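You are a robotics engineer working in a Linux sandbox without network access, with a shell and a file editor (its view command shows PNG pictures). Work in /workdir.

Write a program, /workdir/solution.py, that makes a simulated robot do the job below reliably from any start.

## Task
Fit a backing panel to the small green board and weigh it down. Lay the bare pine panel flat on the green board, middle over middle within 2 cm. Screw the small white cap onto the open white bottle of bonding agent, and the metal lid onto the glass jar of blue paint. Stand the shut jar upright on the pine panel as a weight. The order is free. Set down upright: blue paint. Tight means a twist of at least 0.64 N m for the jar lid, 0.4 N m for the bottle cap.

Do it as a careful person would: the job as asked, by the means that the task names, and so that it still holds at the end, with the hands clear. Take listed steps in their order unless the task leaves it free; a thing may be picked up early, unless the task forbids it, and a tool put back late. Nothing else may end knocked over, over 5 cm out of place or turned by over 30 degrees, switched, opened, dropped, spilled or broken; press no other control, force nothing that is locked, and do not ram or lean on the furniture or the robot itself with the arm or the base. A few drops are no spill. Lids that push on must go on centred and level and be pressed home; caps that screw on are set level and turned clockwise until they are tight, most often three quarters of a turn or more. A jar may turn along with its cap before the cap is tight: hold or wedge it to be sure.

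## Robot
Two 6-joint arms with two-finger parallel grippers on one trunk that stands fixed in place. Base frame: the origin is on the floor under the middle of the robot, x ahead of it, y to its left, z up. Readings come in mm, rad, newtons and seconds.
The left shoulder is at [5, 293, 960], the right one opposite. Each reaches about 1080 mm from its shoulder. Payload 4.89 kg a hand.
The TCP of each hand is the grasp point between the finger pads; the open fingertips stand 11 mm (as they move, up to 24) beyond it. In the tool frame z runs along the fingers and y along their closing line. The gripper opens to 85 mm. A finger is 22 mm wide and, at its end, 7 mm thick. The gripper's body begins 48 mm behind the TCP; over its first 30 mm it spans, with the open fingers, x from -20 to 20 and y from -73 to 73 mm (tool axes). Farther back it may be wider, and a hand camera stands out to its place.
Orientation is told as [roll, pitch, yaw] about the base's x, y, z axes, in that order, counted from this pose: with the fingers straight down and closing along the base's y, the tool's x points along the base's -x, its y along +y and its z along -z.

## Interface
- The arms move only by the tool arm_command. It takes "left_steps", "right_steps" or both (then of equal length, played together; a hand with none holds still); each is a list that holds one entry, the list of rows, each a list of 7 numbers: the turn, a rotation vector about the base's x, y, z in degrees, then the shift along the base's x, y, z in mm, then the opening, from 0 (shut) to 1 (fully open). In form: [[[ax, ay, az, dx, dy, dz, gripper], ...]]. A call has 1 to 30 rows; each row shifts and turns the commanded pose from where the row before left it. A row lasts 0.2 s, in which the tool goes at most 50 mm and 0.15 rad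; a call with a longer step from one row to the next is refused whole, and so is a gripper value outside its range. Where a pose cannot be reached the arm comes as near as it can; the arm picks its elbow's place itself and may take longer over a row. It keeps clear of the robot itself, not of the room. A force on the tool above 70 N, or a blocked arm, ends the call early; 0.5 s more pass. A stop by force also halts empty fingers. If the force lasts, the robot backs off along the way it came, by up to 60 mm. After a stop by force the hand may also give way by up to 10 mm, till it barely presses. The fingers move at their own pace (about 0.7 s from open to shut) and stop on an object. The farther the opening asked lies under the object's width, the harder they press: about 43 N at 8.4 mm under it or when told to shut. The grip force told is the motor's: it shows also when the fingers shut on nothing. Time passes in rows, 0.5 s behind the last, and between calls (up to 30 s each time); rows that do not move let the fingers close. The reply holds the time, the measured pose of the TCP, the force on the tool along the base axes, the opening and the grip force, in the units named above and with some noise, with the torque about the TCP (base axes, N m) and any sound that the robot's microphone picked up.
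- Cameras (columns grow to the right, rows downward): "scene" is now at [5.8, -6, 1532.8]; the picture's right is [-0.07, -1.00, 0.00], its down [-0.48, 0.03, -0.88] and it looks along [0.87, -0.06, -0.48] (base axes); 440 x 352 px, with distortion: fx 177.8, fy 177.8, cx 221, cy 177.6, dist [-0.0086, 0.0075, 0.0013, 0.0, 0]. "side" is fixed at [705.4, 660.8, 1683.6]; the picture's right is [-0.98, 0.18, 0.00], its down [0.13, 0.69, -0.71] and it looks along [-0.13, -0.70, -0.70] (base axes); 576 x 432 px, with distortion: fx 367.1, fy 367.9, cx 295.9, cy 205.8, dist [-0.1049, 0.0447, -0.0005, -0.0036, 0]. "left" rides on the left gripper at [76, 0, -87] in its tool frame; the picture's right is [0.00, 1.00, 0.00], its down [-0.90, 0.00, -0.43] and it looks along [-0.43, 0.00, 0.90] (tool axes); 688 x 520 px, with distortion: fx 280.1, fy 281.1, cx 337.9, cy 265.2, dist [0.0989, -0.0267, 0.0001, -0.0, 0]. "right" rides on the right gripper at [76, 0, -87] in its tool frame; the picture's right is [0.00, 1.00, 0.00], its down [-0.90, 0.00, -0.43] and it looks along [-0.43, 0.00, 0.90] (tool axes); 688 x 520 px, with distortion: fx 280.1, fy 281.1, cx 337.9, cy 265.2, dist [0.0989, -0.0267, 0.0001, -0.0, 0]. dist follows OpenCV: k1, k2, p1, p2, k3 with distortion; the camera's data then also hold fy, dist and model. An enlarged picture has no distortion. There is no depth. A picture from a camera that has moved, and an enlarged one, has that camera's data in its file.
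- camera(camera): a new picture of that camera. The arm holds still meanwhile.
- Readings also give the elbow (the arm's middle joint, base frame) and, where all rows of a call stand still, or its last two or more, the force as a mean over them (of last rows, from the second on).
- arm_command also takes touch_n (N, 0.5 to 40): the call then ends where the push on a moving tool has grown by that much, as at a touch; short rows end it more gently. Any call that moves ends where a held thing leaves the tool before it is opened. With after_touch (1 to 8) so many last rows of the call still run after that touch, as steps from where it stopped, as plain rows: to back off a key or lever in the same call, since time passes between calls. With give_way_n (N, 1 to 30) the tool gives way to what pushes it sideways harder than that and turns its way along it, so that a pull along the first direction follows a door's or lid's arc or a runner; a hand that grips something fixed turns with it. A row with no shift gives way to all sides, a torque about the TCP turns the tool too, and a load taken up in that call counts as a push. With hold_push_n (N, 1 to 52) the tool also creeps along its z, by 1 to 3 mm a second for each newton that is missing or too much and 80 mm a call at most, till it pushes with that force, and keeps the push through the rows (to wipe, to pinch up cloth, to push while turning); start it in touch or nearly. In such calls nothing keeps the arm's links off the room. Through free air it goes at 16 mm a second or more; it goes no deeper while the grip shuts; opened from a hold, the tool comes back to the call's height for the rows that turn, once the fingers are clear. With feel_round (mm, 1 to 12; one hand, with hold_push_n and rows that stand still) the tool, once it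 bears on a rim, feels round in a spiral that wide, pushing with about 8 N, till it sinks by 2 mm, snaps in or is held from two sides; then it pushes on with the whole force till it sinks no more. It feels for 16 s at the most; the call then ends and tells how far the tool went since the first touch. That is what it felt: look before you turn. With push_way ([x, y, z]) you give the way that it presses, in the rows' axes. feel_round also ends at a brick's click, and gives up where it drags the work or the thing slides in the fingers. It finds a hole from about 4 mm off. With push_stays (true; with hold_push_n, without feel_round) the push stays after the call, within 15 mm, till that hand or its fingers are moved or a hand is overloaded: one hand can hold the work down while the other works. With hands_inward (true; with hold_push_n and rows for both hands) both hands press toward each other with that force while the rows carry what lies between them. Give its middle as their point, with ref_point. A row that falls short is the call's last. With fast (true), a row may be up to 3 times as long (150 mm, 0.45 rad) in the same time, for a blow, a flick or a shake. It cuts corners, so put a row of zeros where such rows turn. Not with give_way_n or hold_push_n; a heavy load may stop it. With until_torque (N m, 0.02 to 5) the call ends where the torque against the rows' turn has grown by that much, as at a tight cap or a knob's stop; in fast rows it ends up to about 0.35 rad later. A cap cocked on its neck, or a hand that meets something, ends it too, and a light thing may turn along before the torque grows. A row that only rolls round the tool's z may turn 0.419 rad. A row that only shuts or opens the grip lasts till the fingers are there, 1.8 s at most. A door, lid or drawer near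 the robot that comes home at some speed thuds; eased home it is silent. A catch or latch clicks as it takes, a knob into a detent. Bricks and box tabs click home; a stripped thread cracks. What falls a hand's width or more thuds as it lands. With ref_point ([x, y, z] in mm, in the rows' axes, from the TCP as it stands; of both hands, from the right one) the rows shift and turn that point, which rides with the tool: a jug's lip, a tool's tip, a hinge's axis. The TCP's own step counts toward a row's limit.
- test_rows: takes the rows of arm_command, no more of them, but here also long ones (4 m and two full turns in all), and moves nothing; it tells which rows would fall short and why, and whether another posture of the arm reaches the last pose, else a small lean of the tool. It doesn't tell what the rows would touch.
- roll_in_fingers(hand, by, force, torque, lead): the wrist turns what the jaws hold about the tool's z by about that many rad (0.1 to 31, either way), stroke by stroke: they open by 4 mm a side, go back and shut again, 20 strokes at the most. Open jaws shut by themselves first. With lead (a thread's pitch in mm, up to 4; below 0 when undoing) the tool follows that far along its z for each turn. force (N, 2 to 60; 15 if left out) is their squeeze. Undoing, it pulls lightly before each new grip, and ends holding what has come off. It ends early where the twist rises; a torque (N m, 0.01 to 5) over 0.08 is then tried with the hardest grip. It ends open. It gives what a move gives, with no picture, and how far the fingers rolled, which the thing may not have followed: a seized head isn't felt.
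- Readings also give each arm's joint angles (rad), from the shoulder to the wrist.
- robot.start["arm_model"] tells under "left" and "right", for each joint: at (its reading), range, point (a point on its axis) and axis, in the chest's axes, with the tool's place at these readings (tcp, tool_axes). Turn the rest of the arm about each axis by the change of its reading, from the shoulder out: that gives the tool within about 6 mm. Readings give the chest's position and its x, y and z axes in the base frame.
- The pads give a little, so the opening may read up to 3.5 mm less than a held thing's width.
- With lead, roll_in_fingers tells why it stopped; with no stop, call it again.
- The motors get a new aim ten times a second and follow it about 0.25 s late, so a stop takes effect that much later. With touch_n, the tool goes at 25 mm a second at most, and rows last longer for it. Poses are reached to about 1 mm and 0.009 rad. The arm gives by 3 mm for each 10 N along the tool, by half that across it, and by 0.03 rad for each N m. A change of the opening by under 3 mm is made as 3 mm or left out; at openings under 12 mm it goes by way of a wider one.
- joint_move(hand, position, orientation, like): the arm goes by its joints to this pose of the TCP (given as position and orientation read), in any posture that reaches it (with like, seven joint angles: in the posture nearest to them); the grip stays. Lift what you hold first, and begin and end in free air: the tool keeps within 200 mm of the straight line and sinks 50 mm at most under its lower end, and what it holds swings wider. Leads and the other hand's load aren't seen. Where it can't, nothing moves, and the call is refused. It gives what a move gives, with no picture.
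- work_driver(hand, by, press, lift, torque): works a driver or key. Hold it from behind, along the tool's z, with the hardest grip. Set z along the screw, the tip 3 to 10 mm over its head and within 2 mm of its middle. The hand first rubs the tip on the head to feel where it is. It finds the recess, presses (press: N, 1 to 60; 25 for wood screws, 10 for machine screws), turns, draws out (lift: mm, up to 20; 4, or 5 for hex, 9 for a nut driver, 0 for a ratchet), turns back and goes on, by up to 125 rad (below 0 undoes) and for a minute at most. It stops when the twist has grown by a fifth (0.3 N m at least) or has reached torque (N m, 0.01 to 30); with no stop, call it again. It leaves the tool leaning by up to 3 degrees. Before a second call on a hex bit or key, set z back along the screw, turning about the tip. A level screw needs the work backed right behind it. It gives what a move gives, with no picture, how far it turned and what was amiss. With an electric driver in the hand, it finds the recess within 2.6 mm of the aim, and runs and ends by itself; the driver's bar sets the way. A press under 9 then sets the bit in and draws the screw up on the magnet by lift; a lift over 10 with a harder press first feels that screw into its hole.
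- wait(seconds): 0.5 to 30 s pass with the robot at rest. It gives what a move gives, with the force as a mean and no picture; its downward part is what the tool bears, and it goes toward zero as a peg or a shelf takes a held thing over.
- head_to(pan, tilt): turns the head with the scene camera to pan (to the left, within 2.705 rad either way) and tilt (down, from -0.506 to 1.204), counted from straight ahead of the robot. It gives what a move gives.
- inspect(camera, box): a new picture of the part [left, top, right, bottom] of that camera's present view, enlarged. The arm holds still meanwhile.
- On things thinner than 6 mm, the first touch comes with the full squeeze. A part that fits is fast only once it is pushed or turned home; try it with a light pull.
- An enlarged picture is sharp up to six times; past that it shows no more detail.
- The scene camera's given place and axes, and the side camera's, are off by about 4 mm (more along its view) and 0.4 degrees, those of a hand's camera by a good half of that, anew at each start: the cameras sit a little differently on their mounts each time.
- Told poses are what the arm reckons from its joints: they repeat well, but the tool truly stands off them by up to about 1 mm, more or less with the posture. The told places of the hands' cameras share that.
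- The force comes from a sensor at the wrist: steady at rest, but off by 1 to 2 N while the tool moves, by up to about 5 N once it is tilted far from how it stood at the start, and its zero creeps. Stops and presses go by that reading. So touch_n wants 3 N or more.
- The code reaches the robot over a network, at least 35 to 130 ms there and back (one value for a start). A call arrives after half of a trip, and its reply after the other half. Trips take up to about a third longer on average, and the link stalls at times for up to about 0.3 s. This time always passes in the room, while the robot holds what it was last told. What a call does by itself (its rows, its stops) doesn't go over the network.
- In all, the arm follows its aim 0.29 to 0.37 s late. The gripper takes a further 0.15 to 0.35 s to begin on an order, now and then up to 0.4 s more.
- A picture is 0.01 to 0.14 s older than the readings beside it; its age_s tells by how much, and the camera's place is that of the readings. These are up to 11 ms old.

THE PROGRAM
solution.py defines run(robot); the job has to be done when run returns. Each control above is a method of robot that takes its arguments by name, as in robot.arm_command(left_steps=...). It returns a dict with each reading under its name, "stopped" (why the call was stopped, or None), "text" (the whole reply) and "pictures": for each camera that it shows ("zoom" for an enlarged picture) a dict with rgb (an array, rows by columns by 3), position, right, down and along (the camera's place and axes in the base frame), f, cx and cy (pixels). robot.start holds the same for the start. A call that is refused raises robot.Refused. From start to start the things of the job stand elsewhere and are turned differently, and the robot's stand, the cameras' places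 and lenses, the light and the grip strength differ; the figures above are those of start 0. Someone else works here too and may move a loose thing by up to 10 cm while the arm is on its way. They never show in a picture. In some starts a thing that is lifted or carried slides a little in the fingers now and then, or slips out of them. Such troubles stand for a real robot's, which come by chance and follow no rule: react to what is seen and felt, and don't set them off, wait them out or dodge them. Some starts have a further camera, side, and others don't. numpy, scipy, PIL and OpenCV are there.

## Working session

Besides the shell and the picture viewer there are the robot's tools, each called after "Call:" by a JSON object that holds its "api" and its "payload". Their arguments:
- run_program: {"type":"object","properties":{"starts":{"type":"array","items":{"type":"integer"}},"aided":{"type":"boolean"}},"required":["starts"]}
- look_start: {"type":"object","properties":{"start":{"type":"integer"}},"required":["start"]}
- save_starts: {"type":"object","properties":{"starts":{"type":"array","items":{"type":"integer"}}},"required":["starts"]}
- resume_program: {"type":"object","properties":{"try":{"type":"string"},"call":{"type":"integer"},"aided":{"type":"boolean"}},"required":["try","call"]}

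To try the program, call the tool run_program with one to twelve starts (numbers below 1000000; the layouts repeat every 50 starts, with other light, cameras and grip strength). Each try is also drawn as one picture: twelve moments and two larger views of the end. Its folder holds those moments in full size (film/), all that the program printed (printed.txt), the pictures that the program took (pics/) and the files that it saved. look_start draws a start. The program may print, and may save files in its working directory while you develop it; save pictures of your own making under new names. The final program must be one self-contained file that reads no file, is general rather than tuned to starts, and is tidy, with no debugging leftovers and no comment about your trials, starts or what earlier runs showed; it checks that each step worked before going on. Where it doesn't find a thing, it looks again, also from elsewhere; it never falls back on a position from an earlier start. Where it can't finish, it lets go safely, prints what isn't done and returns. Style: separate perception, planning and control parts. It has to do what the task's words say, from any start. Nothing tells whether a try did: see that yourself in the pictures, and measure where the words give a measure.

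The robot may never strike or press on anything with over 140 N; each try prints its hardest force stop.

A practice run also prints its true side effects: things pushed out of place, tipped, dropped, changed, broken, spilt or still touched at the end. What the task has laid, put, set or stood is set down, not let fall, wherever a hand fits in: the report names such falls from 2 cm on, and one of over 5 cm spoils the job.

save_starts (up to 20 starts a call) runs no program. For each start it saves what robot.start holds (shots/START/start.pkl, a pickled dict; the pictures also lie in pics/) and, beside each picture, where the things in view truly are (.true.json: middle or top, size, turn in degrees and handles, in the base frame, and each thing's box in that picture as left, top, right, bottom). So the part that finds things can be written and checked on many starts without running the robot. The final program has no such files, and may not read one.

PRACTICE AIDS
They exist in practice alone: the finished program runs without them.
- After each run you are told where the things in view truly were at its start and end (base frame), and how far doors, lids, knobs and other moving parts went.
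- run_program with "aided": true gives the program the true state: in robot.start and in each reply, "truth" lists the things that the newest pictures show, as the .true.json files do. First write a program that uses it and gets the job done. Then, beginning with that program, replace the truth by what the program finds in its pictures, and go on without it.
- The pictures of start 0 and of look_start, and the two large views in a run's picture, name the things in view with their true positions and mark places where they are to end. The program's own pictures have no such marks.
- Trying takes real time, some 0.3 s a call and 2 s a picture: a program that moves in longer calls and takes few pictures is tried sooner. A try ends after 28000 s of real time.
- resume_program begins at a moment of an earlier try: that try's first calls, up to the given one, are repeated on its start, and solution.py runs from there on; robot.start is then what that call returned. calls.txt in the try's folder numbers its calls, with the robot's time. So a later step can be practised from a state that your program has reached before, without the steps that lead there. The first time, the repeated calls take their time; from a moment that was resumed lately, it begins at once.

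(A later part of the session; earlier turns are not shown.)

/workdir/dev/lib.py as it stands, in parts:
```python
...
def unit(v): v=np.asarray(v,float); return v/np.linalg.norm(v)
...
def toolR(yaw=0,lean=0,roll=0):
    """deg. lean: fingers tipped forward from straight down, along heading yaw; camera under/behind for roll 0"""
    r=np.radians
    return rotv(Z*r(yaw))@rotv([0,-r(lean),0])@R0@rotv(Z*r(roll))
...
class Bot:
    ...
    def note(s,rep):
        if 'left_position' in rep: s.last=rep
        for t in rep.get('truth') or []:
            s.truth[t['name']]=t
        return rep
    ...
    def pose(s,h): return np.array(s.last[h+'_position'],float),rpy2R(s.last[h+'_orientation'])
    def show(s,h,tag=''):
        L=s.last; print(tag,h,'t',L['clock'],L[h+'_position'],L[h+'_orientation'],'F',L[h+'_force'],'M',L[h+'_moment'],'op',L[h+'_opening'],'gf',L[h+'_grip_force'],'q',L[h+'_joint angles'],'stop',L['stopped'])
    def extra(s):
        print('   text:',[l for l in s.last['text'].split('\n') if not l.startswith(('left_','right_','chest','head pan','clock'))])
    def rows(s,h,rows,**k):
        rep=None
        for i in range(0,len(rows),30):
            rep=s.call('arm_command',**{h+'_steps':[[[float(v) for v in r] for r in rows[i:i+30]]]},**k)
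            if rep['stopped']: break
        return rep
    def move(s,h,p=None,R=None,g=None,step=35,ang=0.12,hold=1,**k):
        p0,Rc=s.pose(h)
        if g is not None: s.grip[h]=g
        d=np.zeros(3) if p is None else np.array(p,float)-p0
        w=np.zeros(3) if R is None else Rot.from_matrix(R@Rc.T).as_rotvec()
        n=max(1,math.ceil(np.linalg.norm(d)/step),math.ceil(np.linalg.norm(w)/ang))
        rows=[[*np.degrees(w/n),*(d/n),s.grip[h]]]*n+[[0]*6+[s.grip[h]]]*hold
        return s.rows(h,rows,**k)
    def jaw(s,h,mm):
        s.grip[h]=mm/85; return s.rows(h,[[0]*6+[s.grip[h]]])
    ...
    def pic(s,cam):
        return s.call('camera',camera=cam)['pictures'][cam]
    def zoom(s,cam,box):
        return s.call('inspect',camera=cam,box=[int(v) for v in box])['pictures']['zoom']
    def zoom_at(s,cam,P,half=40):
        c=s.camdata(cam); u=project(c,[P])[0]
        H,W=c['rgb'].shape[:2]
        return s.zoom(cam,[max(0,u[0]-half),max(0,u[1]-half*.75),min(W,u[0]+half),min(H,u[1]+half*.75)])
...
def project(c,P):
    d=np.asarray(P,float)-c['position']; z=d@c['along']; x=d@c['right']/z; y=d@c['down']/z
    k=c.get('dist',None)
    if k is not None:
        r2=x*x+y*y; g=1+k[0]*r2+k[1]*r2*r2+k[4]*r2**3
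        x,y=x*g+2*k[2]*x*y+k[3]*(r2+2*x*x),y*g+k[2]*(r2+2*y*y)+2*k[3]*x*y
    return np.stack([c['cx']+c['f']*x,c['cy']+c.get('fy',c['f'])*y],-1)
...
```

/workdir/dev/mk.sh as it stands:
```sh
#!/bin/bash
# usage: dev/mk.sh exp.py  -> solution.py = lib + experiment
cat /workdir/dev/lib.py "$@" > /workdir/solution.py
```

View /workdir/view/a.png

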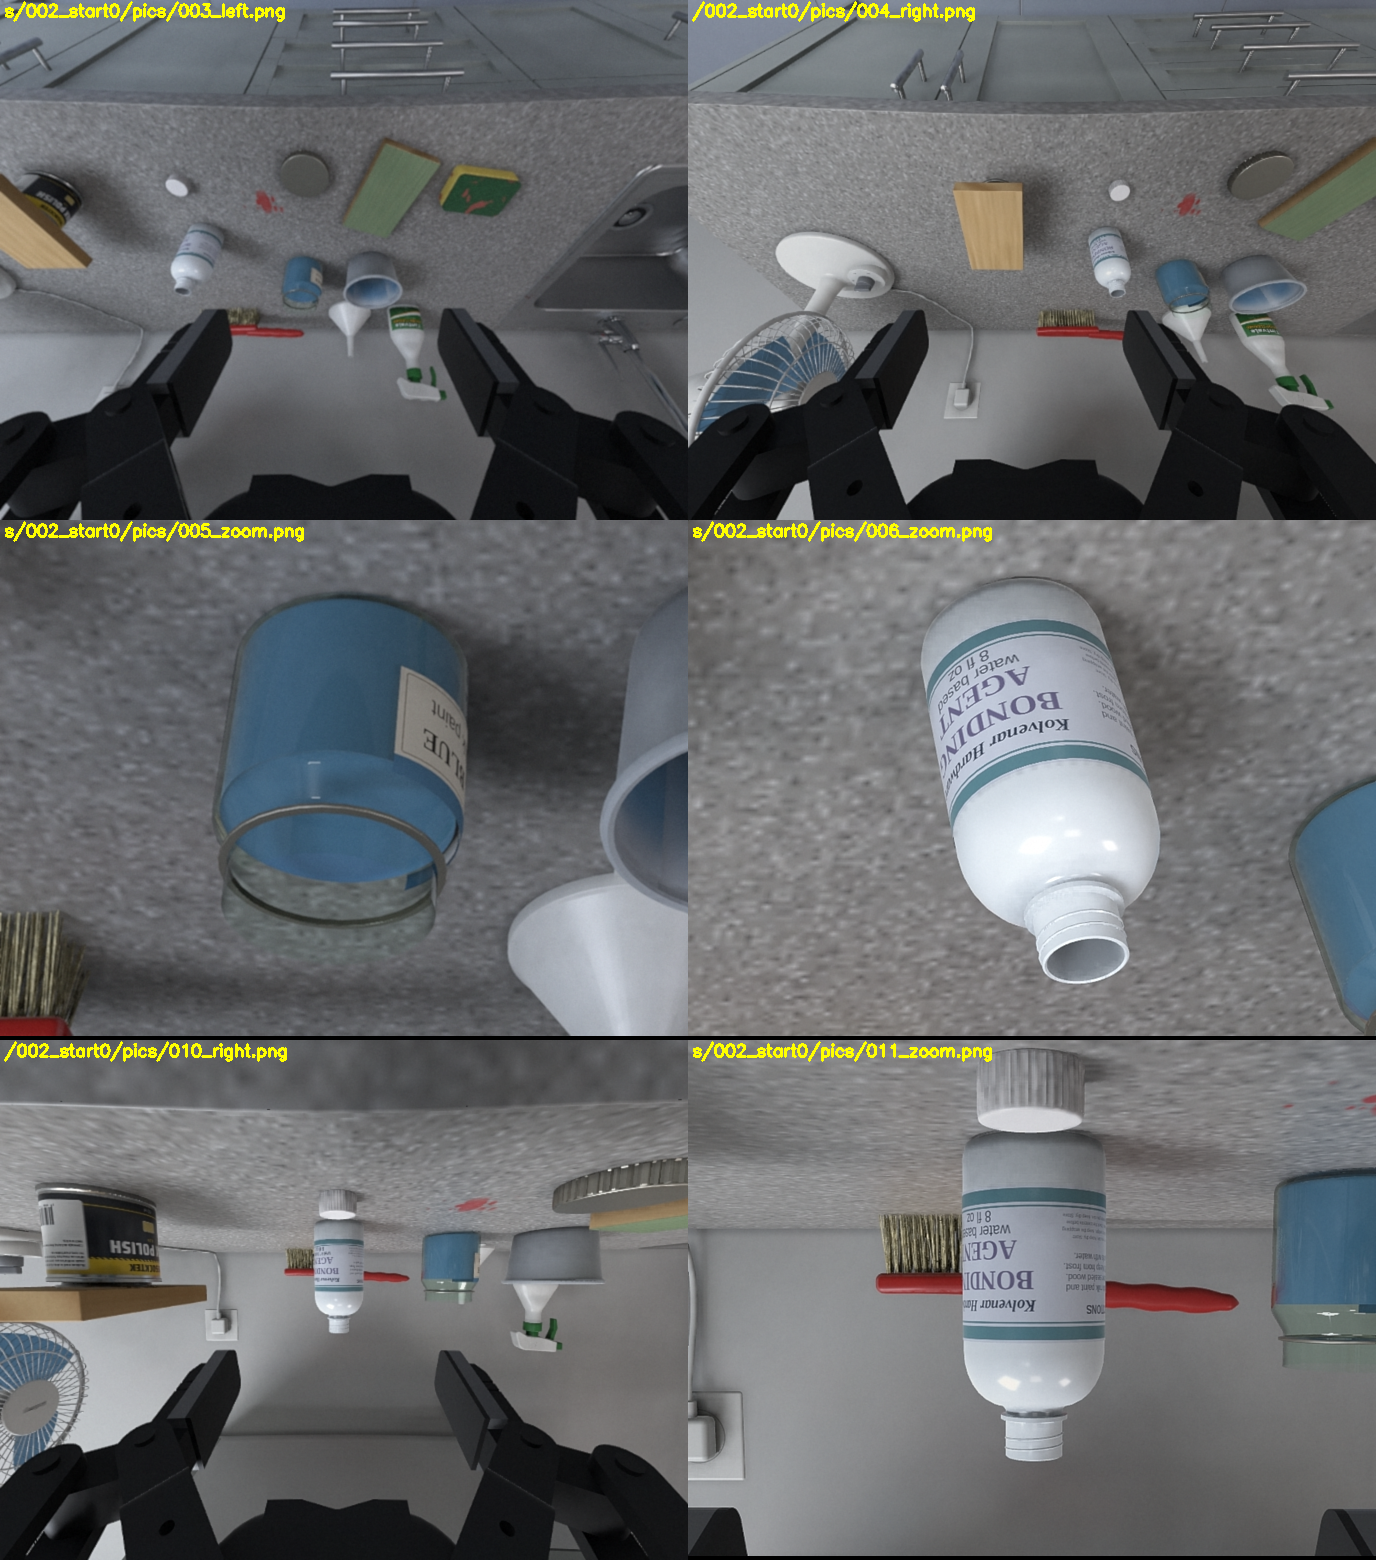

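View /workdir/view/b.png

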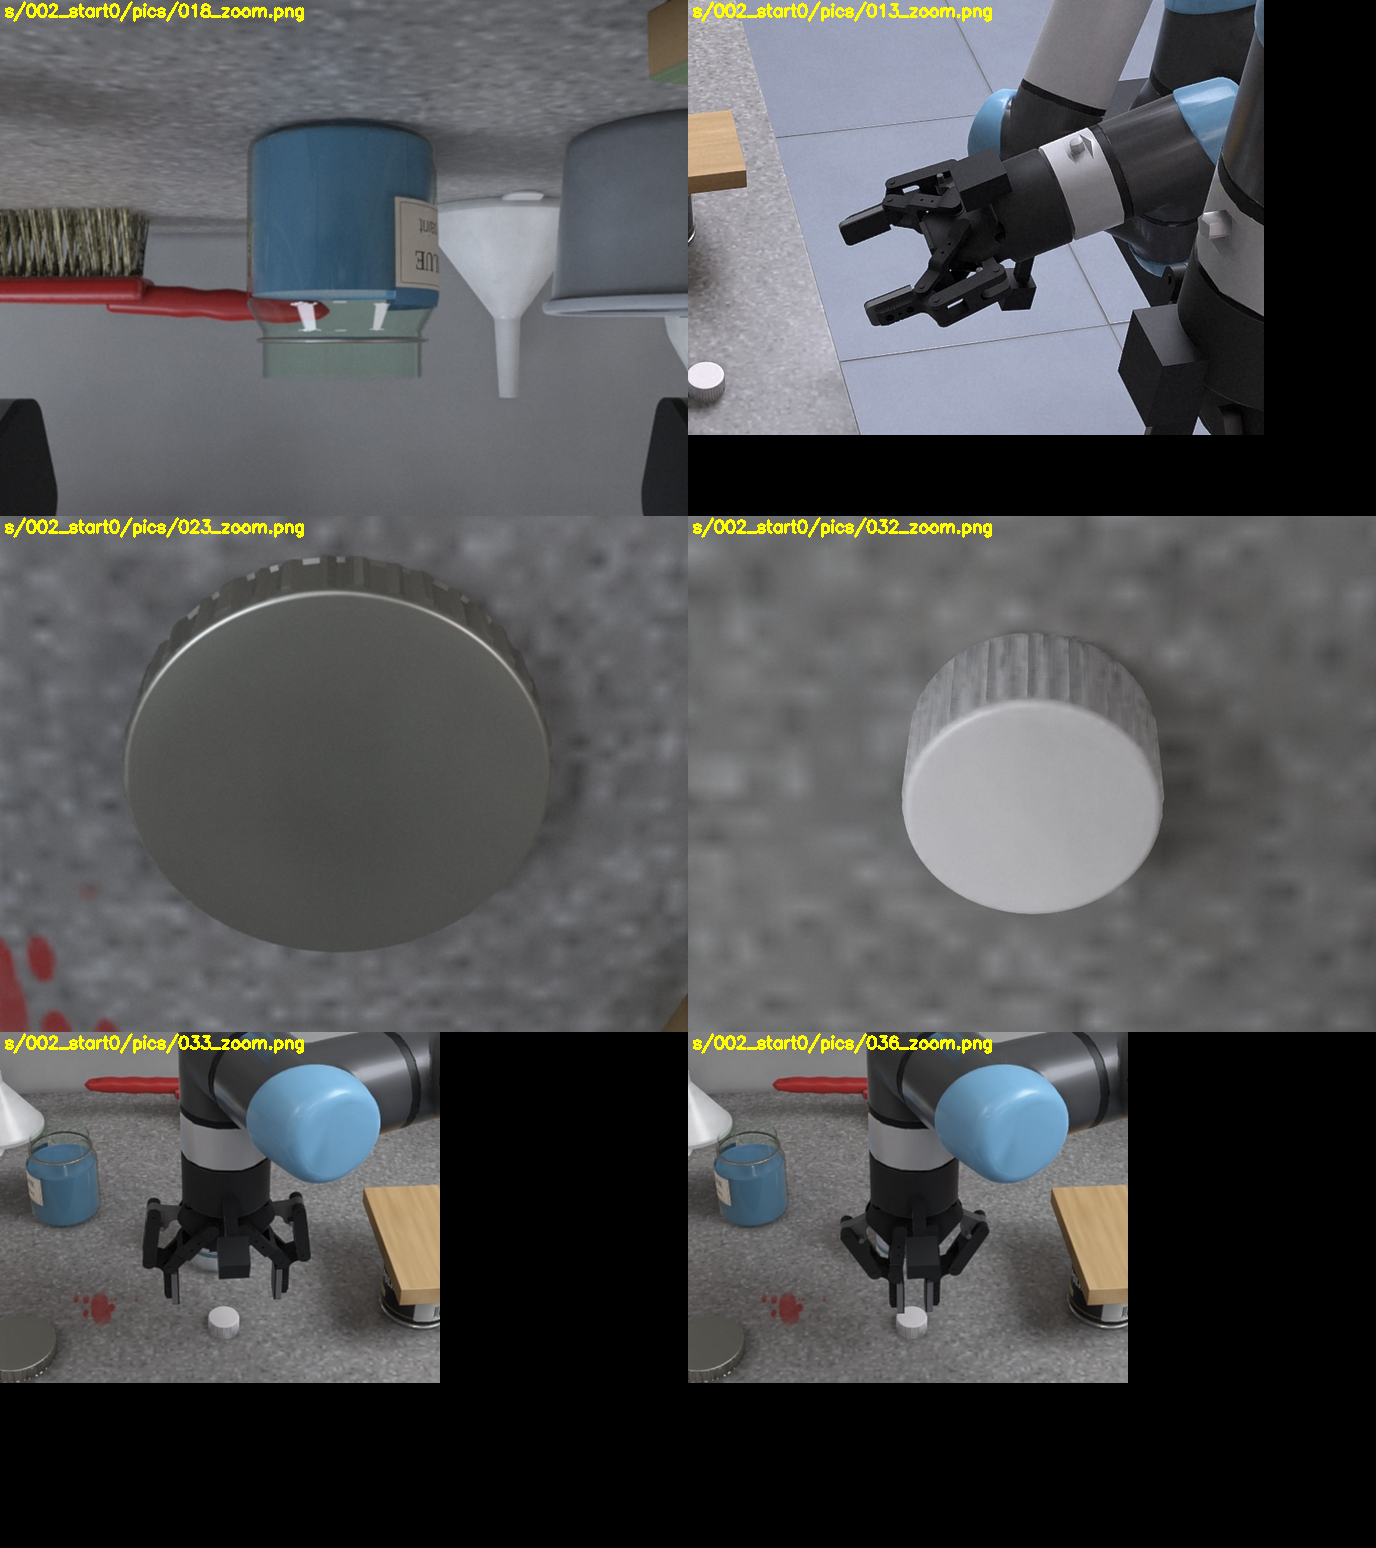

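```bash
cd /workdir; cat > dev/util.py <<'E'
import json, sys
sys.path.insert(0,'/workdir/dev')
from lib import *
def load(path):
    c=json.load(open(path.replace('.png','.json')))
    for k in('position','right','down','along','dist'):
        if k in c: c[k]=np.array(c[k],float)
    c['rgb']=cv2.imread(path)[:,:,::-1].copy()
    return c
def save(path,rgb): cv2.imwrite(path,np.ascontiguousarray(rgb[:,:,::-1]))
def ortho(c,O,U,V,ur,vr,s,grid=10,gamma=1):
    """resample picture on plane O+u*U+v*V, s px/mm, v up"""
    u=np.arange(ur[0],ur[1],1/s); v=np.arange(vr[1],vr[0],-1/s)
    P=np.array(O,float)+u[None,:,None]*np.array(U)+v[:,None,None]*np.array(V)
    m=project(c,P.reshape(-1,3)).reshape(len(v),len(u),2).astype(np.float32)
    im=cv2.remap(c['rgb'],m[...,0],m[...,1],cv2.INTER_CUBIC)
    im=(255*(im/255.)**gamma).astype(np.uint8)
    if grid:
        o=im.copy()
        for g in range(int(math.ceil(ur[0]/grid))*grid,int(ur[1]),grid):
            x=int(round((g-ur[0])*s)); cv2.line(o,(x,0),(x,len(v)),(255,255,0),1); cv2.putText(im,str(g),(x+1,10),0,.35,(255,255,0))
        for g in range(int(math.ceil(vr[0]/grid))*grid,int(vr[1]),grid):
            y=int(round((vr[1]-g)*s)); cv2.line(o,(0,y),(len(u),y),(255,255,0),1); cv2.putText(im,str(g),(0,y-2),0,.35,(255,255,0))
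        im=cv2.addWeighted(im,.75,o,.25,0)
    return im
def hcat(ims):
    h=max(i.shape[0] for i in ims); return np.hstack([np.pad(i,((0,h-i.shape[0]),(0,4),(0,0))) for i in ims])
def vcat(ims):
    w=max(i.shape[1] for i in ims); return np.vstack([np.pad(i,((0,4),(0,w-i.shape[1]),(0,0))) for i in ims])
E
cat > dev/m1.py <<'E'
from util import *
P='runs/002_start0/pics/'
ims=[]
for f,O in(('018',[862,124,910]),('011',[761,-49,910])):
    c=load(P+f+'_zoom.png'); d=unit((np.array(O)-c['position'])*[1,1,0]); print(c['position'])
    ims.append(ortho(c,O,np.cross(d,Z),Z,(-55,55),(-10,145),5))
save('view/a.png',hcat(ims))
E
PYTHONPATH=dev python3 dev/m1.py
```

```text
Traceback (most recent call last):
  File "/workdir/dev/m1.py", line 1, in <module>
    from util import *
  File "/workdir/dev/util.py", line 3, in <module>
    from lib import *
  File "/workdir/dev/lib.py", line 2, in <module>
    import numpy as np, cv2
ModuleNotFoundError: No module named 'cv2'
```

View /workdir/view/a.png

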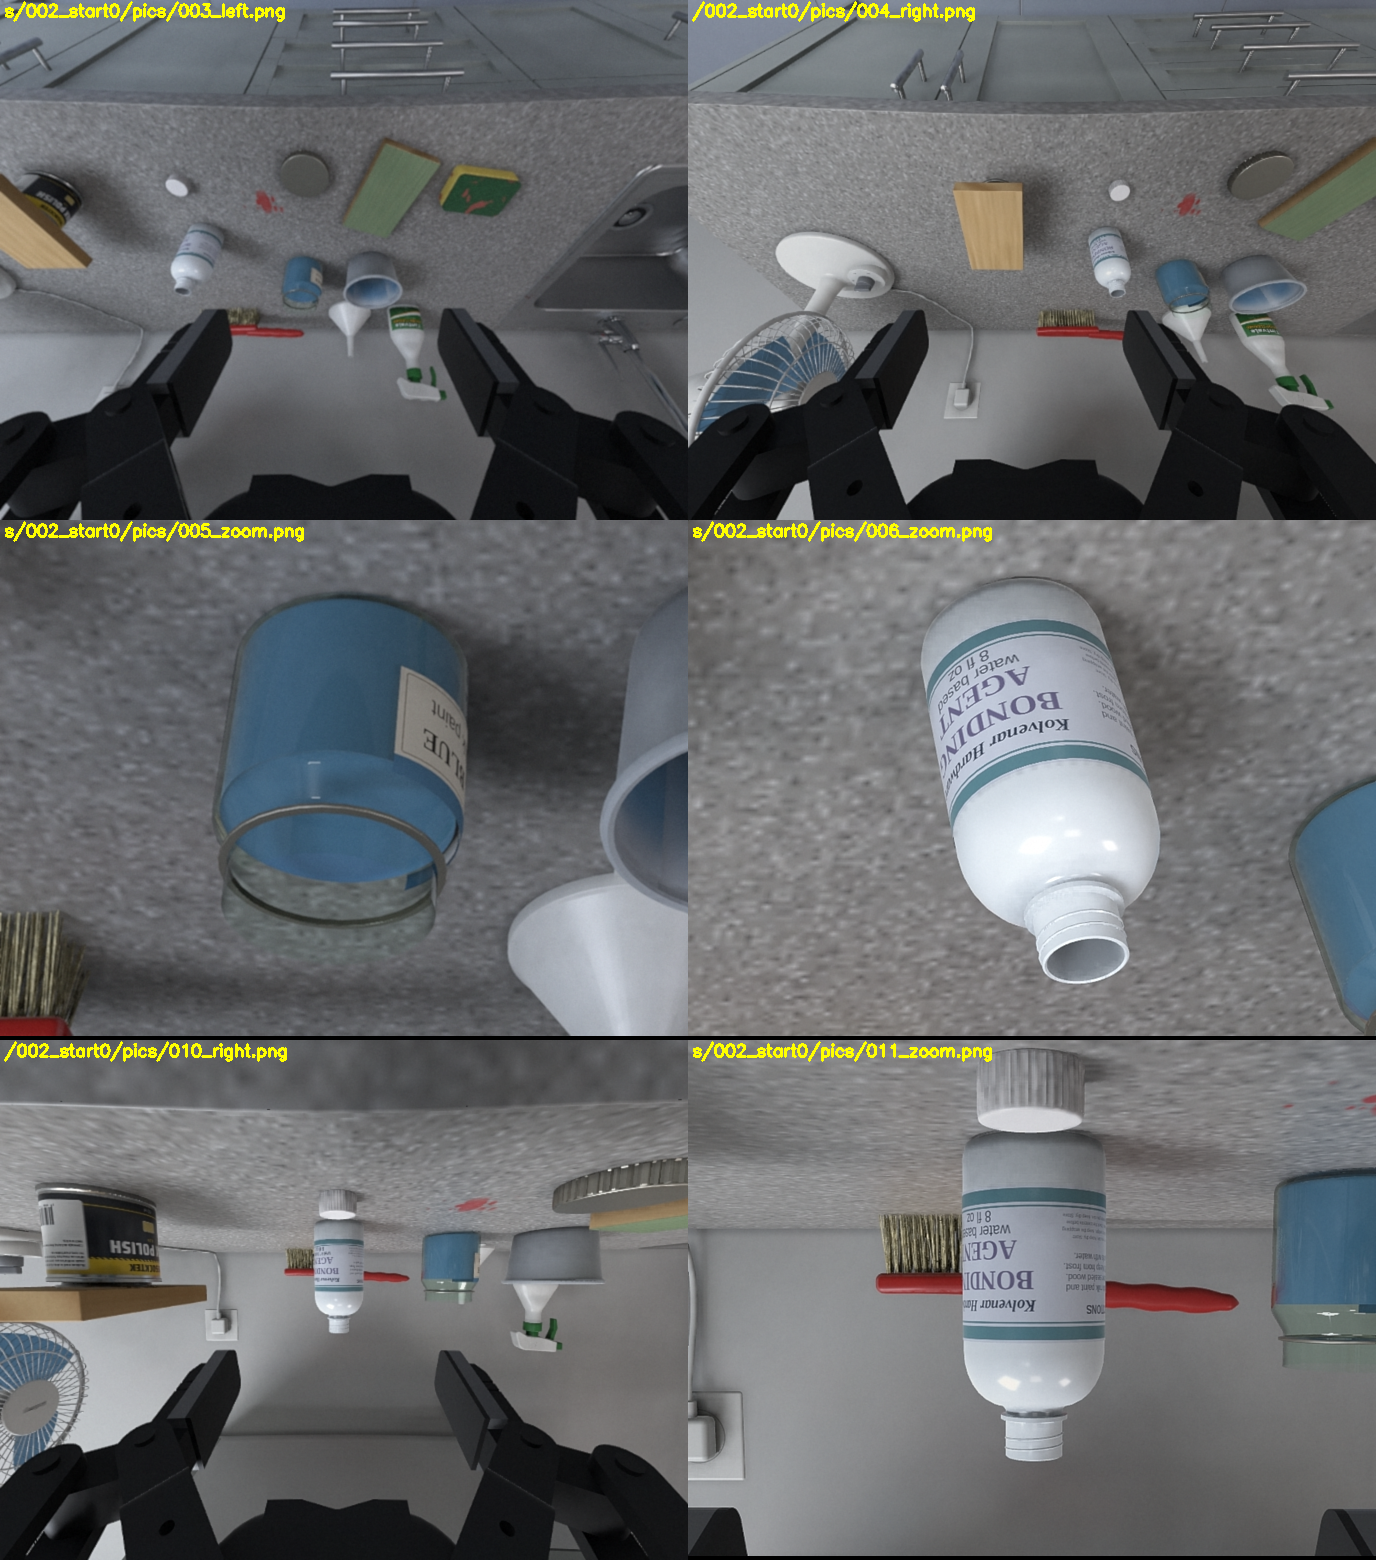

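```bash
cd /workdir; python3 dev/m1.py
```

```text
[506.7 129.8 998.1]
[413.3 -49.5 979.1]
```

View /workdir/view/a.png

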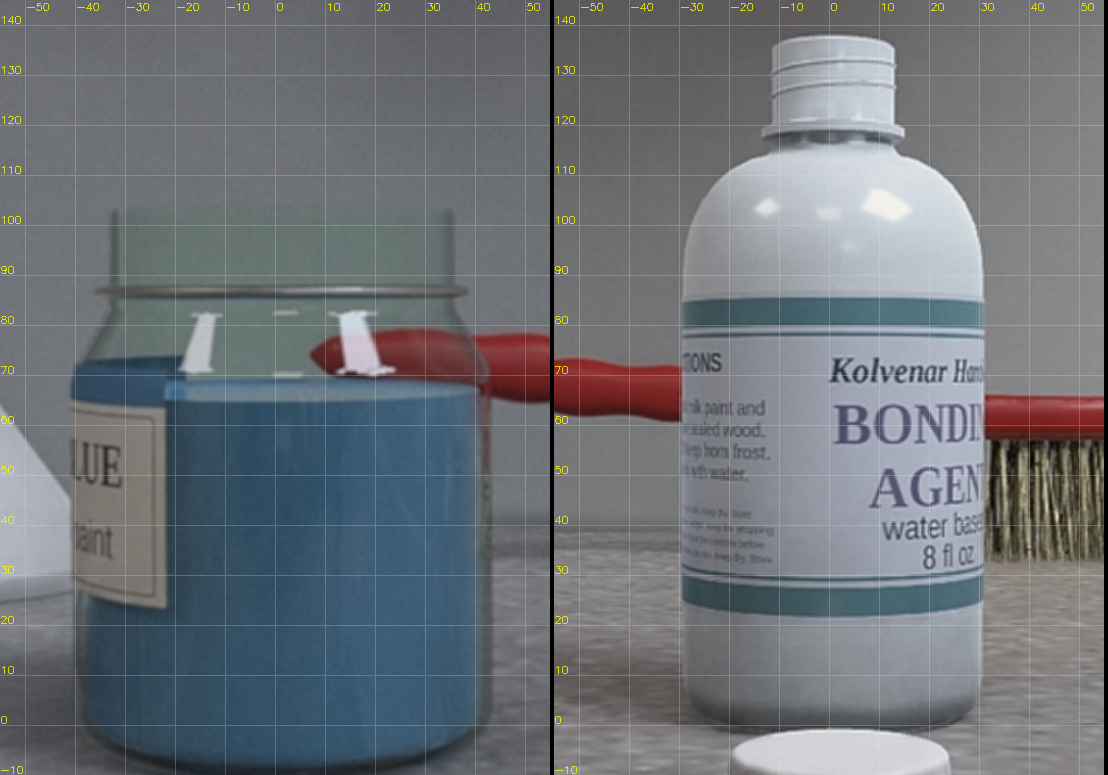

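```bash
cd /workdir; cat > dev/e2.py <<'E'
def tr(b,*names):
    for n in names:
        t=b.truth.get(n); print('     T',n,t and (t['centre'],t['yaw'],t['tilt'],t['foot_top_z']))
def run(robot):
    b=Bot(robot)
    # pictures of the left hand from the right hand's camera
    b.move('left',[520,150,1130],toolR(0,0))
    b.move('right',[440,-250,1230],toolR(70,62)); b.show('right')
    b.pic('right'); b.show('left')
    b.zoom_at('right',b.pose('left')[0]+[0,0,100],130)
    b.move('left',[520,150,1130],toolR(90,0)); b.jaw('left',19);b.show('left')
    b.zoom_at('right',b.pose('left')[0]+[0,0,100],130)
    b.jaw('left',85)
    b.zoom_at('right',b.pose('left')[0]+[0,0,100],130)
    b.move('left',[450,330,1200],toolR(0,0))
    b.move('right',[600,-100,1150],toolR(0,0))
    h='right'
    b.move(h,[650,-50,1100],toolR(0,0),g=0.6)
    b.move(h,[650,-50,936],toolR(0,0)); b.show(h); b.jaw(h,0); b.show(h); b.extra()
    b.pic(h)
    b.move(h,[650,-50,1090],toolR(0,0)); b.show(h); b.pic(h); tr(b,'bottle cap')
    b.move(h,[761,-49,1085],toolR(0,0)); b.move(h,[761,-49,1075],toolR(90,0));b.move(h,[761,-49,1072],toolR(150,0)); b.show(h)
    b.pic(h); tr(b,'bottle cap','spare bonding agent bottle')
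    b.rows(h,[[0,0,0,0,0,-1,0]]*30,touch_n=4); b.show(h); b.extra(); tr(b,'bottle cap','spare bonding agent bottle')
    b.rows(h,[[0,0,0,0,0,0,0]]*4,hold_push_n=10); b.show(h); b.extra()
    for k in range(10):
        b.rows(h,[[0,0,-10,0,0,0,0]]*3,hold_push_n=10,until_torque=0.6); b.show(h,k); b.extra(); tr(b,'bottle cap','spare bonding agent bottle')
        if b.last['stopped']: break
    b.pic(h); tr(b,'bottle cap','spare bonding agent bottle')
E
dev/mk.sh dev/e2.py
```

```text
(no output)
```

Call:
{"api": "run_program", "payload": {"starts": [0], "aided": true}}

```text
start 0: the program ran to its end; ended at 53 s after 34 calls; force stops 0; side effects: spare bonding agent/cap is still touched; picture: runs/003_start0/film.png
truly, at the start (base frame, mm): pine sample board middle [670.0, -250.0, 994.0], turned 180.0 degrees; green sample board middle [666.0, 279.0, 919.0], turned -21.0 degrees; spare bonding agent bottle middle [761.0, -49.0, 976.0], turned -41.0 degrees; blue paint jar middle [862.0, 124.0, 961.0], turned 179.0 degrees
truly, at the end (base frame, mm): pine sample board middle [670.0, -250.0, 994.0], turned 180.0 degrees; green sample board middle [666.0, 279.0, 919.0], turned -21.0 degrees; spare bonding agent bottle middle [761.0, -50.0, 977.0], turned -64.0 degrees; blue paint jar middle [862.0, 124.0, 961.0], turned 179.0 degrees; bottle cap middle [761.0, -50.0, 1042.0], turned 30.0 degrees; wax polish tin middle [670.0, -250.0, 945.0], turned 180.0 degrees; jar lid middle [630.0, 150.0, 917.0], turned 180.0 degrees; hand brush middle [1058.0, -31.0, 949.0], turned -88.0 degrees; grey mixing cup middle [858.0, 270.0, 948.0], turned 180.0 degrees; sponge middle [658.0, 420.0, 926.0]; funnel middle [1048.0, 230.0, 972.0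], turned 180.0 degrees; top right counter drawer middle [786.0, 290.0, 779.0], slid to 0.0 (shut 0.0, open 475.0)
truly, parts that move: top right counter drawer slides from 0 (shut) to 475 (open) mm: 0 at the start, 0 to 0 on the way, 0 at the end; left counter cupboard door turns from 0 (shut) to 94 (open) degrees: 0 at the start, 0 to 0 on the way, 0 at the end
 42.8 q [0.318, 0.752, 0.0, 0.74, 1.499, 1.573, 0.314] stop None
   text: ["right joints allow a turn about the tool's z of: [2.618, -3.316]"]
     T bottle cap ([762.0, -49.0, 1043.0], 180.0, 0, [1035.0, 1051.0])
     T spare bonding agent bottle ([762.0, -49.0, 976.0], -62.0, 0, [910.0, 1043.0])
5 right t 47.9 [761.6, -48.6, 1059.6] [0.002, -0.007, -0.522] F [0.7, 1.0, 8.7] M [-0.04, 0.11, 0.03] op 29.6 gf 43.0 q [0.318, 0.752, 0.0, 0.74, 1.497, 1.574, 0.84] stop None
   text: ["right joints allow a turn about the tool's z of: [2.094, -3.84]"]
     T bottle cap ([762.0, -49.0, 1043.0], 150.0, 0, [1035.0, 1051.0])
     T spare bonding agent bottle ([762.0, -49.0, 977.0], -62.0, 0, [910.0, 1043.0])
6 right t 49.3 [761.5, -48.6, 1059.3] [0.005, -0.007, -1.047] F [1.8, 0.4, 8.2] M [0.02, 0.04, 0.04] op 29.6 gf 43.1 q [0.319, 0.752, 0.0, 0.742, 1.499, 1.576, 1.365] stop None
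   text: ["right joints allow a turn about the tool's z of: [1.571, -4.363]"]
     T bottle cap ([762.0, -49.0, 1043.0], 120.0, 0, [1035.0, 1051.0])
     T spare bonding agent bottle ([762.0, -49.0, 977.0], -63.0, 0, [910.0, 1043.0])
7 right t 50.6 [761.3, -48.8, 1059.1] [0.007, -0.003, -1.568] F [2.0, 0.1, 10.4] M [0.05, 0.04, 0.03] op 29.6 gf 43.5 q [0.318, 0.75, 0.0, 0.744, 1.501, 1.576, 1.885] stop None
   text: ["right joints allow a turn about the tool's z of: [1.047, -4.887]"]
     T bottle cap ([761.0, -49.0, 1042.0], 90.0, 0, [1034.0, 1050.0])
     T spare bonding agent bottle ([761.0, -49.0, 977.0], -63.0, 0, [910.0, 1043.0])
8 right t 51.9 [762.1, -49.0, 1058.5] [0.002, -0.002, -2.091] F [2.1, 0.9, 8.3] M [-0.07, 0.0, 0.02] op 29.6 gf 42.8 q [0.318, 0.759, 0.0, 0.73, 1.487, 1.573, 2.409] stop None
   text: ["right joints allow a turn about the tool's z of: [0.524, -5.411]"]
     T bottle cap ([762.0, -50.0, 1042.0], 60.0, 0, [1034.0, 1050.0])
     T spare bonding agent bottle ([762.0, -50.0, 977.0], -63.0, 0, [910.0, 1043.0])
9 right t 53.3 [761.6, -49.5, 1058.3] [0.002, 0.003, -2.615] F [2.3, -0.5, 8.7] M [0.06, 0.12, 0.04] op 29.6 gf 42.6 q [0.316, 0.752, 0.0, 0.742, 1.497, 1.573, 2.93] stop None
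   text: ["right joints allow a turn about the tool's z of: [0.0, -5.934]"]
     T bottle cap ([761.0, -50.0, 1042.0], 30.0, 0, [1034.0, 1050.0])
     T spare bonding agent bottle ([761.0, -50.0, 977.0], -64.0, 0, [910.0, 1043.0])
     T bottle cap ([761.0, -50.0, 1042.0], 30.0, 0, [1034.0, 1050.0])
     T spare bonding agent bottle ([761.0, -50.0, 977.0], -64.0, 0, [910.0, 1043.0])
```

```bash
cd /workdir; grep -v "joints allow.*\"\]$" runs/003_start0/printed.txt | sed 's/ q \[.*\] stop/ stop/' | head -32; ls runs/003_start0/pics | grep png; cat > dev/m2.py <<'E'
from util import *
import glob
fs=sorted(glob.glob('runs/003_start0/pics/*zoom.png'))
ims=[]
for f,U in zip(fs,([1,0,0],[1,0,0],[1,0,0])):
    c=load(f); print(c['position'])
    ims.append(ortho(c,[520,150,1130],U,Z,(-110,130),(-40,320),2.3,grid=20,gamma=.5))
save('view/a.png',hcat(ims))
E
python3 dev/m2.py
```

```text
 right t 6.0 [440.5, -250.7, 1230.2] [-0.002, -1.084, 1.222] F [0.7, -0.3, -1.9] M [0.15, 0.0, 0.0] op 85.2 gf 0.1 stop None
 left t 6.0 [520.0, 150.4, 1129.6] [0.0, 0.0, 0.0] F [-0.9, 0.1, -0.1] M [0.0, -0.13, 0.01] op 85.2 gf 0.1 stop None
 left t 11.6 [520.1, 150.4, 1129.7] [0.002, 0.002, 1.573] F [-0.6, 0.4, 0.0] M [-0.04, -0.06, 0.0] op 19.2 gf 0.1 stop None
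 right t 24.7 [649.7, -49.8, 936.3] [0.0, -0.006, 0.007] F [0.3, 0.0, 0.3] M [0.01, 0.05, 0.0] op 51.1 gf 0.1 stop None
 right t 26.1 [649.8, -49.9, 936.3] [0.0, -0.006, 0.007] F [0.5, -0.1, 0.5] M [0.03, 0.07, 0.01] op 29.6 gf 43.1 stop None
 right t 28.0 [649.9, -50.2, 1089.4] [0.0, 0.004, -0.002] F [0.3, 0.0, -0.3] M [0.01, 0.04, 0.0] op 29.6 gf 42.8 stop None
     T bottle cap ([650.0, -50.0, 1073.0], 180.0, 0, [1064.0, 1081.0])
 right t 36.2 [761.0, -48.8, 1071.4] [0.0, -0.004, 2.616] F [0.1, -0.1, 0.1] M [0.03, 0.0, 0.01] op 29.6 gf 42.7 stop None
     T bottle cap ([760.0, -48.0, 1055.0], -30.0, 0, [1047.0, 1063.0])
     T spare bonding agent bottle ([761.0, -49.0, 976.0], -41.0, 0, [910.0, 1043.0])
 right t 38.5 [761.1, -48.7, 1067.8] [0.0, -0.004, 2.616] F [0.2, -0.2, 1.3] M [0.04, 0.03, 0.01] op 29.6 gf 42.4 stop stopped in row 8 (right hand): the force on the tool changed by as much as was asked; the commanded pose now lies on the row's line, as far along as the tool got
     T bottle cap ([760.0, -48.0, 1051.0], -30.0, 0, [1043.0, 1059.0])
     T spare bonding agent bottle ([761.0, -49.0, 976.0], -41.0, 0, [910.0, 1043.0])
 right t 40.0 [761.0, -48.7, 1067.7] [0.0, 0.002, 2.616] F [0.3, 0.1, 9.9] M [-0.08, -0.02, 0.01] op 29.6 gf 42.6 stop None
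0 right t 41.3 [761.2, -48.6, 1061.0] [0.0, -0.003, 2.096] F [0.1, 0.7, 2.1] M [0.07, -0.04, 0.02] op 29.6 gf 42.3 stop None
     T bottle cap ([761.0, -48.0, 1044.0], -60.0, 0, [1036.0, 1053.0])
     T spare bonding agent bottle ([761.0, -48.0, 977.0], -57.0, 0, [910.0, 1043.0])
1 right t 42.6 [761.0, -48.7, 1060.7] [-0.003, -0.005, 1.576] F [0.0, 0.2, 10.5] M [0.0, 0.1, 0.03] op 29.6 gf 42.3 stop None
     T bottle cap ([761.0, -48.0, 1044.0], -90.0, 0, [1036.0, 1052.0])
     T spare bonding agent bottle ([761.0, -48.0, 976.0], -58.0, 0, [910.0, 1043.0])
2 right t 44.0 [760.8, -48.6, 1060.7] [-0.002, -0.005, 1.052] F [0.0, 0.2, 10.4] M [0.0, 0.07, 0.04] op 29.6 gf 42.9 stop None
     T bottle cap ([761.0, -48.0, 1044.0], -120.0, 0, [1036.0, 1052.0])
     T spare bonding agent bottle ([761.0, -48.0, 976.0], -58.0, 0, [910.0, 1043.0])
3 right t 45.3 [761.4, -49.0, 1060.4] [0.0, -0.007, 0.529] F [1.2, 1.6, 8.3] M [-0.05, 0.08, 0.03] op 29.6 gf 42.8 stop None
     T bottle cap ([762.0, -49.0, 1044.0], -150.0, 0, [1035.0, 1052.0])
     T spare bonding agent bottle ([762.0, -49.0, 977.0], -61.0, 0, [910.0, 1043.0])
4 right t 46.6 [761.5, -48.7, 1060.0] [0.0, -0.007, 0.004] F [0.2, 0.1, 9.1] M [0.03, 0.09, 0.04] op 29.6 gf 42.8 stop None
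     T bottle cap ([762.0, -49.0, 1043.0], 180.0, 0, [1035.0, 1051.0])
     T spare bonding agent bottle ([762.0, -49.0, 976.0], -62.0, 0, [910.0, 1043.0])
5 right t 47.9 [761.6, -48.6, 1059.6] [0.002, -0.007, -0.522] F [0.7, 1.0, 8.7] M [-0.04, 0.11, 0.03] op 29.6 gf 43.0 stop None
     T bottle cap ([762.0, -49.0, 1043.0], 150.0, 0, [1035.0, 1051.0])
     T spare bonding agent bottle ([762.0, -49.0, 977.0], -62.0, 0, [910.0, 1043.0])
000_left.png
000_right.png
000_scene.png
000_side.png
004_right.png
005_zoom.png
009_zoom.png
011_zoom.png
019_right.png
022_right.png
027_right.png
043_right.png
[ 401.9 -356.7 1204.9]
[ 401.7 -356.6 1204.9]
[ 401.8 -356.6 1205. ]
```

View /workdir/view/a.png

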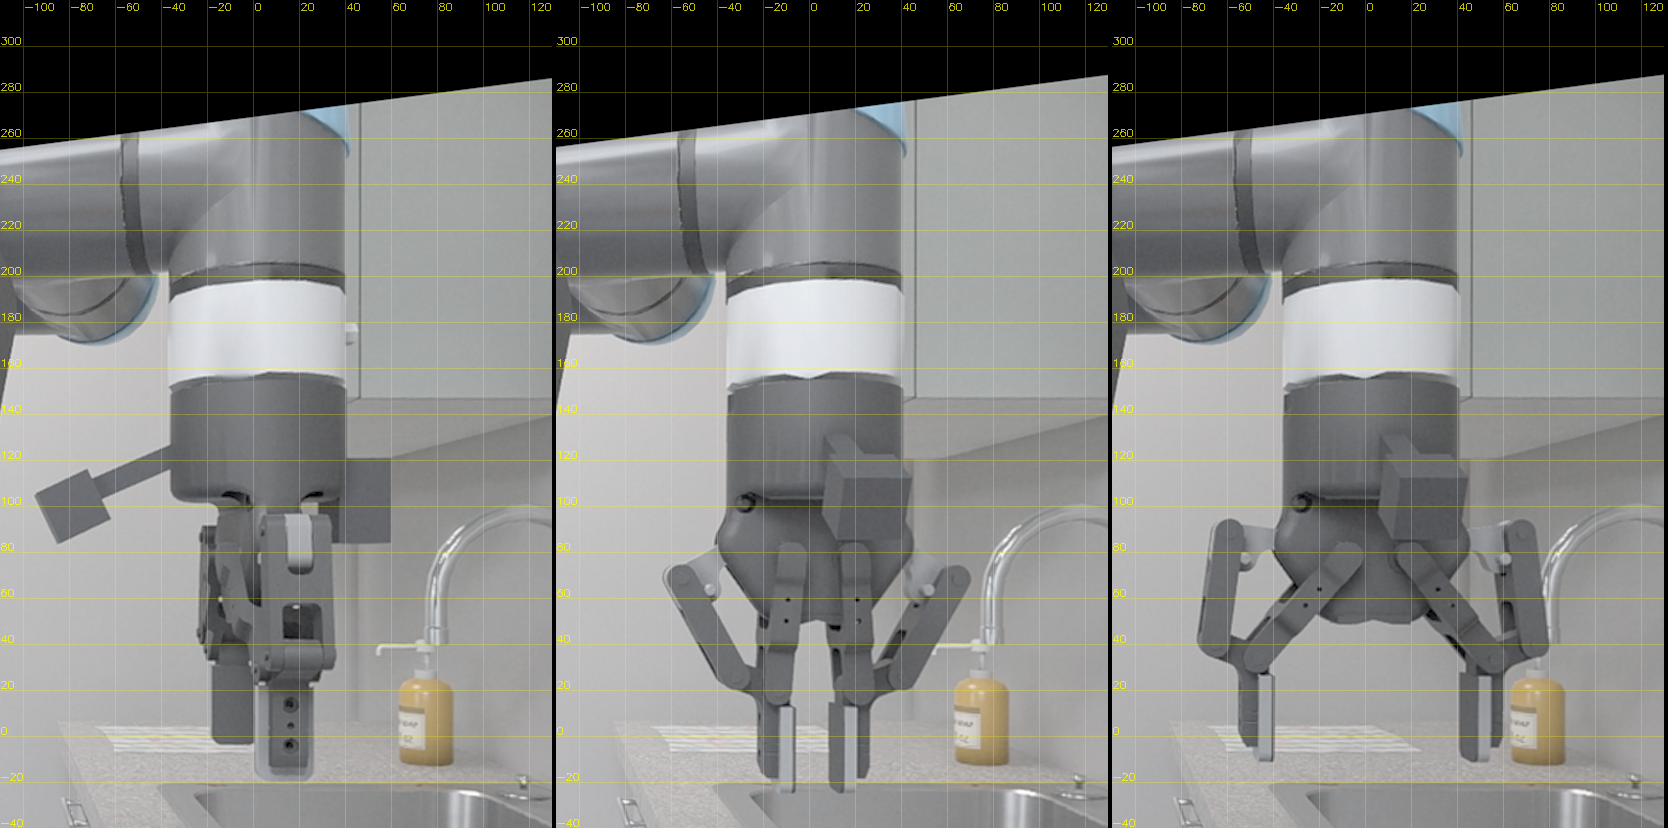

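```bash
cd /workdir; tail -3 runs/003_start0/calls.txt; cat >> dev/lib.py <<'E'
def tr(b,*names):
    for n in names:
        t=b.truth.get(n); print('     T',n[:12],t and (t['centre'],t['yaw'],t['tilt'],t['foot_top_z']))
def brief(b,h,tag='',*names):
    L=b.last; o=np.degrees(L[h+'_orientation']).round(1)
    ex=[l for l in L['text'].split('\n') if not l.startswith(('left','right','chest','head pan','clock','stopped'))]
    print(tag,h[0],'t',L['clock'],L[h+'_position'],o.tolist(),'F',L[h+'_force'],'M',L[h+'_moment'],'op',L[h+'_opening'],'gf',L[h+'_grip_force'],(L['stopped'] or '')[:110],ex or '',
      *[(n[-6:],b.truth[n]['centre'],b.truth[n]['yaw'],b.truth[n]['tilt']) for n in names if n in b.truth])
BOT='spare bonding agent bottle'; CAP='bottle cap'; JAR='blue paint jar'; LID='jar lid'; PINE='pine sample board'; GREEN='green sample board'
E
cat > dev/e3.py <<'E'
def run(robot):
    b=Bot(robot); h='right'; b.pic(h)
    for rnd in range(3):
        b.jaw(h,40); brief(b,h,'open',CAP,BOT)
        b.rows(h,[[0,0,20,0,0,0,40/85]]*15); b.jaw(h,0); brief(b,h,'shut',CAP,BOT)
        for k in range(10):
            b.rows(h,[[0,0,-6,0,0,0,0]]*5,hold_push_n=10,until_torque=0.6); brief(b,h,k,CAP,BOT)
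            if b.last['stopped']: break
        if abs(b.truth[BOT]['yaw']+64)>40: break
    b.rows(h,[[0,0,0,0,0,0,0]]*2)
    for push in (20,30,40,50):
        b.jaw(h,40); b.rows(h,[[0,0,15,0,0,0,40/85]]*2); b.jaw(h,0)
        b.rows(h,[[0,0,0,0,0,0,0]]*4,hold_push_n=push); brief(b,h,f'push{push}',CAP,BOT)
        for k in range(3):
            b.rows(h,[[0,0,-2,0,0,0,0]]*5,hold_push_n=push); brief(b,h,k,CAP,BOT)
    b.jaw(h,60); b.move(h,b.pose(h)[0]+[0,0,40]); b.pic(h); tr(b,CAP,BOT)
E
dev/mk.sh dev/e3.py
```

```text
32 51.9 s arm_command
33 53.3 s arm_command
34 53.3 s camera
```

Call:
{"api": "resume_program", "payload": {"try": "003_start0", "call": 43, "aided": true}}

```text
refused: call: 1 to 34 in that try
```

Call:
{"api": "resume_program", "payload": {"try": "003_start0", "call": 34, "aided": true}}

```text
start 0: the program ran to its end; ended at 130 s after 46 calls; force stops 0; side effects: none; picture: runs/004_start0/film.png
truly, at the start (base frame, mm): pine sample board middle [670.0, -250.0, 994.0], turned 180.0 degrees; green sample board middle [666.0, 279.0, 919.0], turned -21.0 degrees; spare bonding agent bottle middle [761.0, -49.0, 976.0], turned -41.0 degrees; blue paint jar middle [862.0, 124.0, 961.0], turned 179.0 degrees
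truly, at the end (base frame, mm): pine sample board middle [670.0, -250.0, 994.0], turned 180.0 degrees; green sample board middle [666.0, 279.0, 919.0], turned -21.0 degrees; spare bonding agent bottle middle [767.0, -46.0, 976.0], turned 97.0 degrees; blue paint jar middle [862.0, 124.0, 961.0], turned 179.0 degrees; bottle cap middle [767.0, -46.0, 1040.0], turned 28.0 degrees; wax polish tin middle [670.0, -250.0, 945.0], turned 180.0 degrees; jar lid middle [630.0, 150.0, 917.0], turned 180.0 degrees; hand brush middle [1058.0, -31.0, 949.0], turned -88.0 degrees; grey mixing cup middle [858.0, 270.0, 948.0], turned 180.0 degrees; sponge middle [658.0, 420.0, 926.0]; funnel middle [1048.0, 230.0, 972.0], turned 180.0 degrees; top right counter drawer middle [786.0, 290.0, 779.0], slid to 0.0 (shut 0.0, open 475.0)
truly, parts that move: top right counter drawer slides from 0 (shut) to 475 (open) mm: 0 at the start, 0 to 0 on the way, 0 at the end; left counter cupboard door turns from 0 (shut) to 94 (open) degrees: 0 at the start, 0 to 0 on the way, 0 at the end
1.4, 29.3] M [0.03, 0.18, 0.02] op 29.6 gf 43.5   ('le cap', [762.0, -46.0, 1040.0], 66.0, 0) ('bottle', [762.0, -46.0, 976.0], 134.0, 0)
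0 r t 97.8 [760.7, -48.8, 1043.7] [0.1, 0.2, -129.1] F [-0.8, -2.3, 29.4] M [0.14, 0.19, 0.2] op 29.6 gf 43.0   ('le cap', [762.0, -47.0, 1040.0], 56.0, 0) ('bottle', [762.0, -47.0, 976.0], 124.0, 0)
1 r t 99.5 [760.9, -48.5, 1043.7] [0.1, 0.2, -139.0] F [0.6, 1.0, 31.0] M [0.11, 0.16, 0.2] op 29.6 gf 42.5   ('le cap', [763.0, -47.0, 1040.0], 46.0, 0) ('bottle', [763.0, -47.0, 976.0], 115.0, 0)
2 r t 101.2 [760.9, -48.6, 1043.7] [0.0, 0.3, -149.2] F [0.0, -0.9, 29.5] M [-0.1, 0.18, 0.21] op 29.6 gf 42.3   ('le cap', [763.0, -47.0, 1040.0], 36.0, 0) ('bottle', [763.0, -47.0, 976.0], 104.0, 0)
push40 r t 108.3 [761.7, -48.8, 1043.8] [0.3, 0.7, -119.9] F [1.9, -1.1, 39.2] M [0.09, 0.34, -0.02] op 29.1 gf 41.3   ('le cap', [763.0, -46.0, 1039.0], 59.0, 0) ('bottle', [763.0, -46.0, 976.0], 128.0, 0)
0 r t 110.0 [760.9, -49.0, 1043.6] [0.1, 0.7, -129.2] F [-1.7, -1.8, 39.5] M [0.13, 0.31, 0.28] op 29.1 gf 41.0   ('le cap', [763.0, -46.0, 1039.0], 50.0, 0) ('bottle', [763.0, -46.0, 976.0], 118.0, 0)
1 r t 111.7 [761.0, -48.5, 1043.6] [0.0, 0.8, -139.2] F [-1.6, -1.4, 39.4] M [0.09, 0.09, 0.27] op 29.1 gf 41.6   ('le cap', [764.0, -46.0, 1039.0], 40.0, 0) ('bottle', [764.0, -46.0, 976.0], 108.0, 0)
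2 r t 113.4 [761.4, -48.8, 1043.6] [0.0, 0.9, -149.2] F [2.0, -0.5, 40.3] M [0.12, 0.09, 0.22] op 29.1 gf 41.2   ('le cap', [764.0, -47.0, 1039.0], 30.0, 0) ('bottle', [765.0, -47.0, 976.0], 99.0, 0)
push50 r t 120.0 [761.9, -49.0, 1040.1] [0.7, 1.3, -120.1] F [-0.6, -2.6, 49.6] M [0.2, 0.06, -0.05] op 37.6 gf 37.1   ('le cap', [764.0, -46.0, 1039.0], 55.0, 0) ('bottle', [764.0, -46.0, 976.0], 124.0, 0)
0 r t 122.4 [761.5, -47.9, 1040.3] [0.7, 1.4, -129.3] F [-3.0, -0.1, 51.0] M [0.24, -0.04, 0.32] op 36.4 gf 41.8   ('le cap', [764.0, -45.0, 1039.0], 46.0, 0) ('bottle', [764.0, -45.0, 976.0], 115.0, 0)
1 r t 124.1 [761.8, -47.8, 1040.6] [0.7, 1.7, -139.1] F [0.6, 1.8, 51.1] M [0.23, -0.17, 0.31] op 36.0 gf 40.1   ('le cap', [765.0, -45.0, 1039.0], 37.0, 0) ('bottle', [765.0, -45.0, 976.0], 105.0, 0)
2 r t 125.8 [762.4, -47.5, 1041.2] [0.6, 1.7, -149.1] F [-0.2, 2.6, 50.6] M [0.04, -0.34, 0.34] op 34.8 gf 35.2   ('le cap', [766.0, -46.0, 1039.0], 28.0, 0) ('bottle', [766.0, -46.0, 976.0], 96.0, 0)
     T bottle cap ([767.0, -46.0, 1040.0], 28.0, 0, [1032.0, 1048.0])
     T spare bondin ([767.0, -46.0, 976.0], 97.0, 0, [910.0, 1043.0])
```

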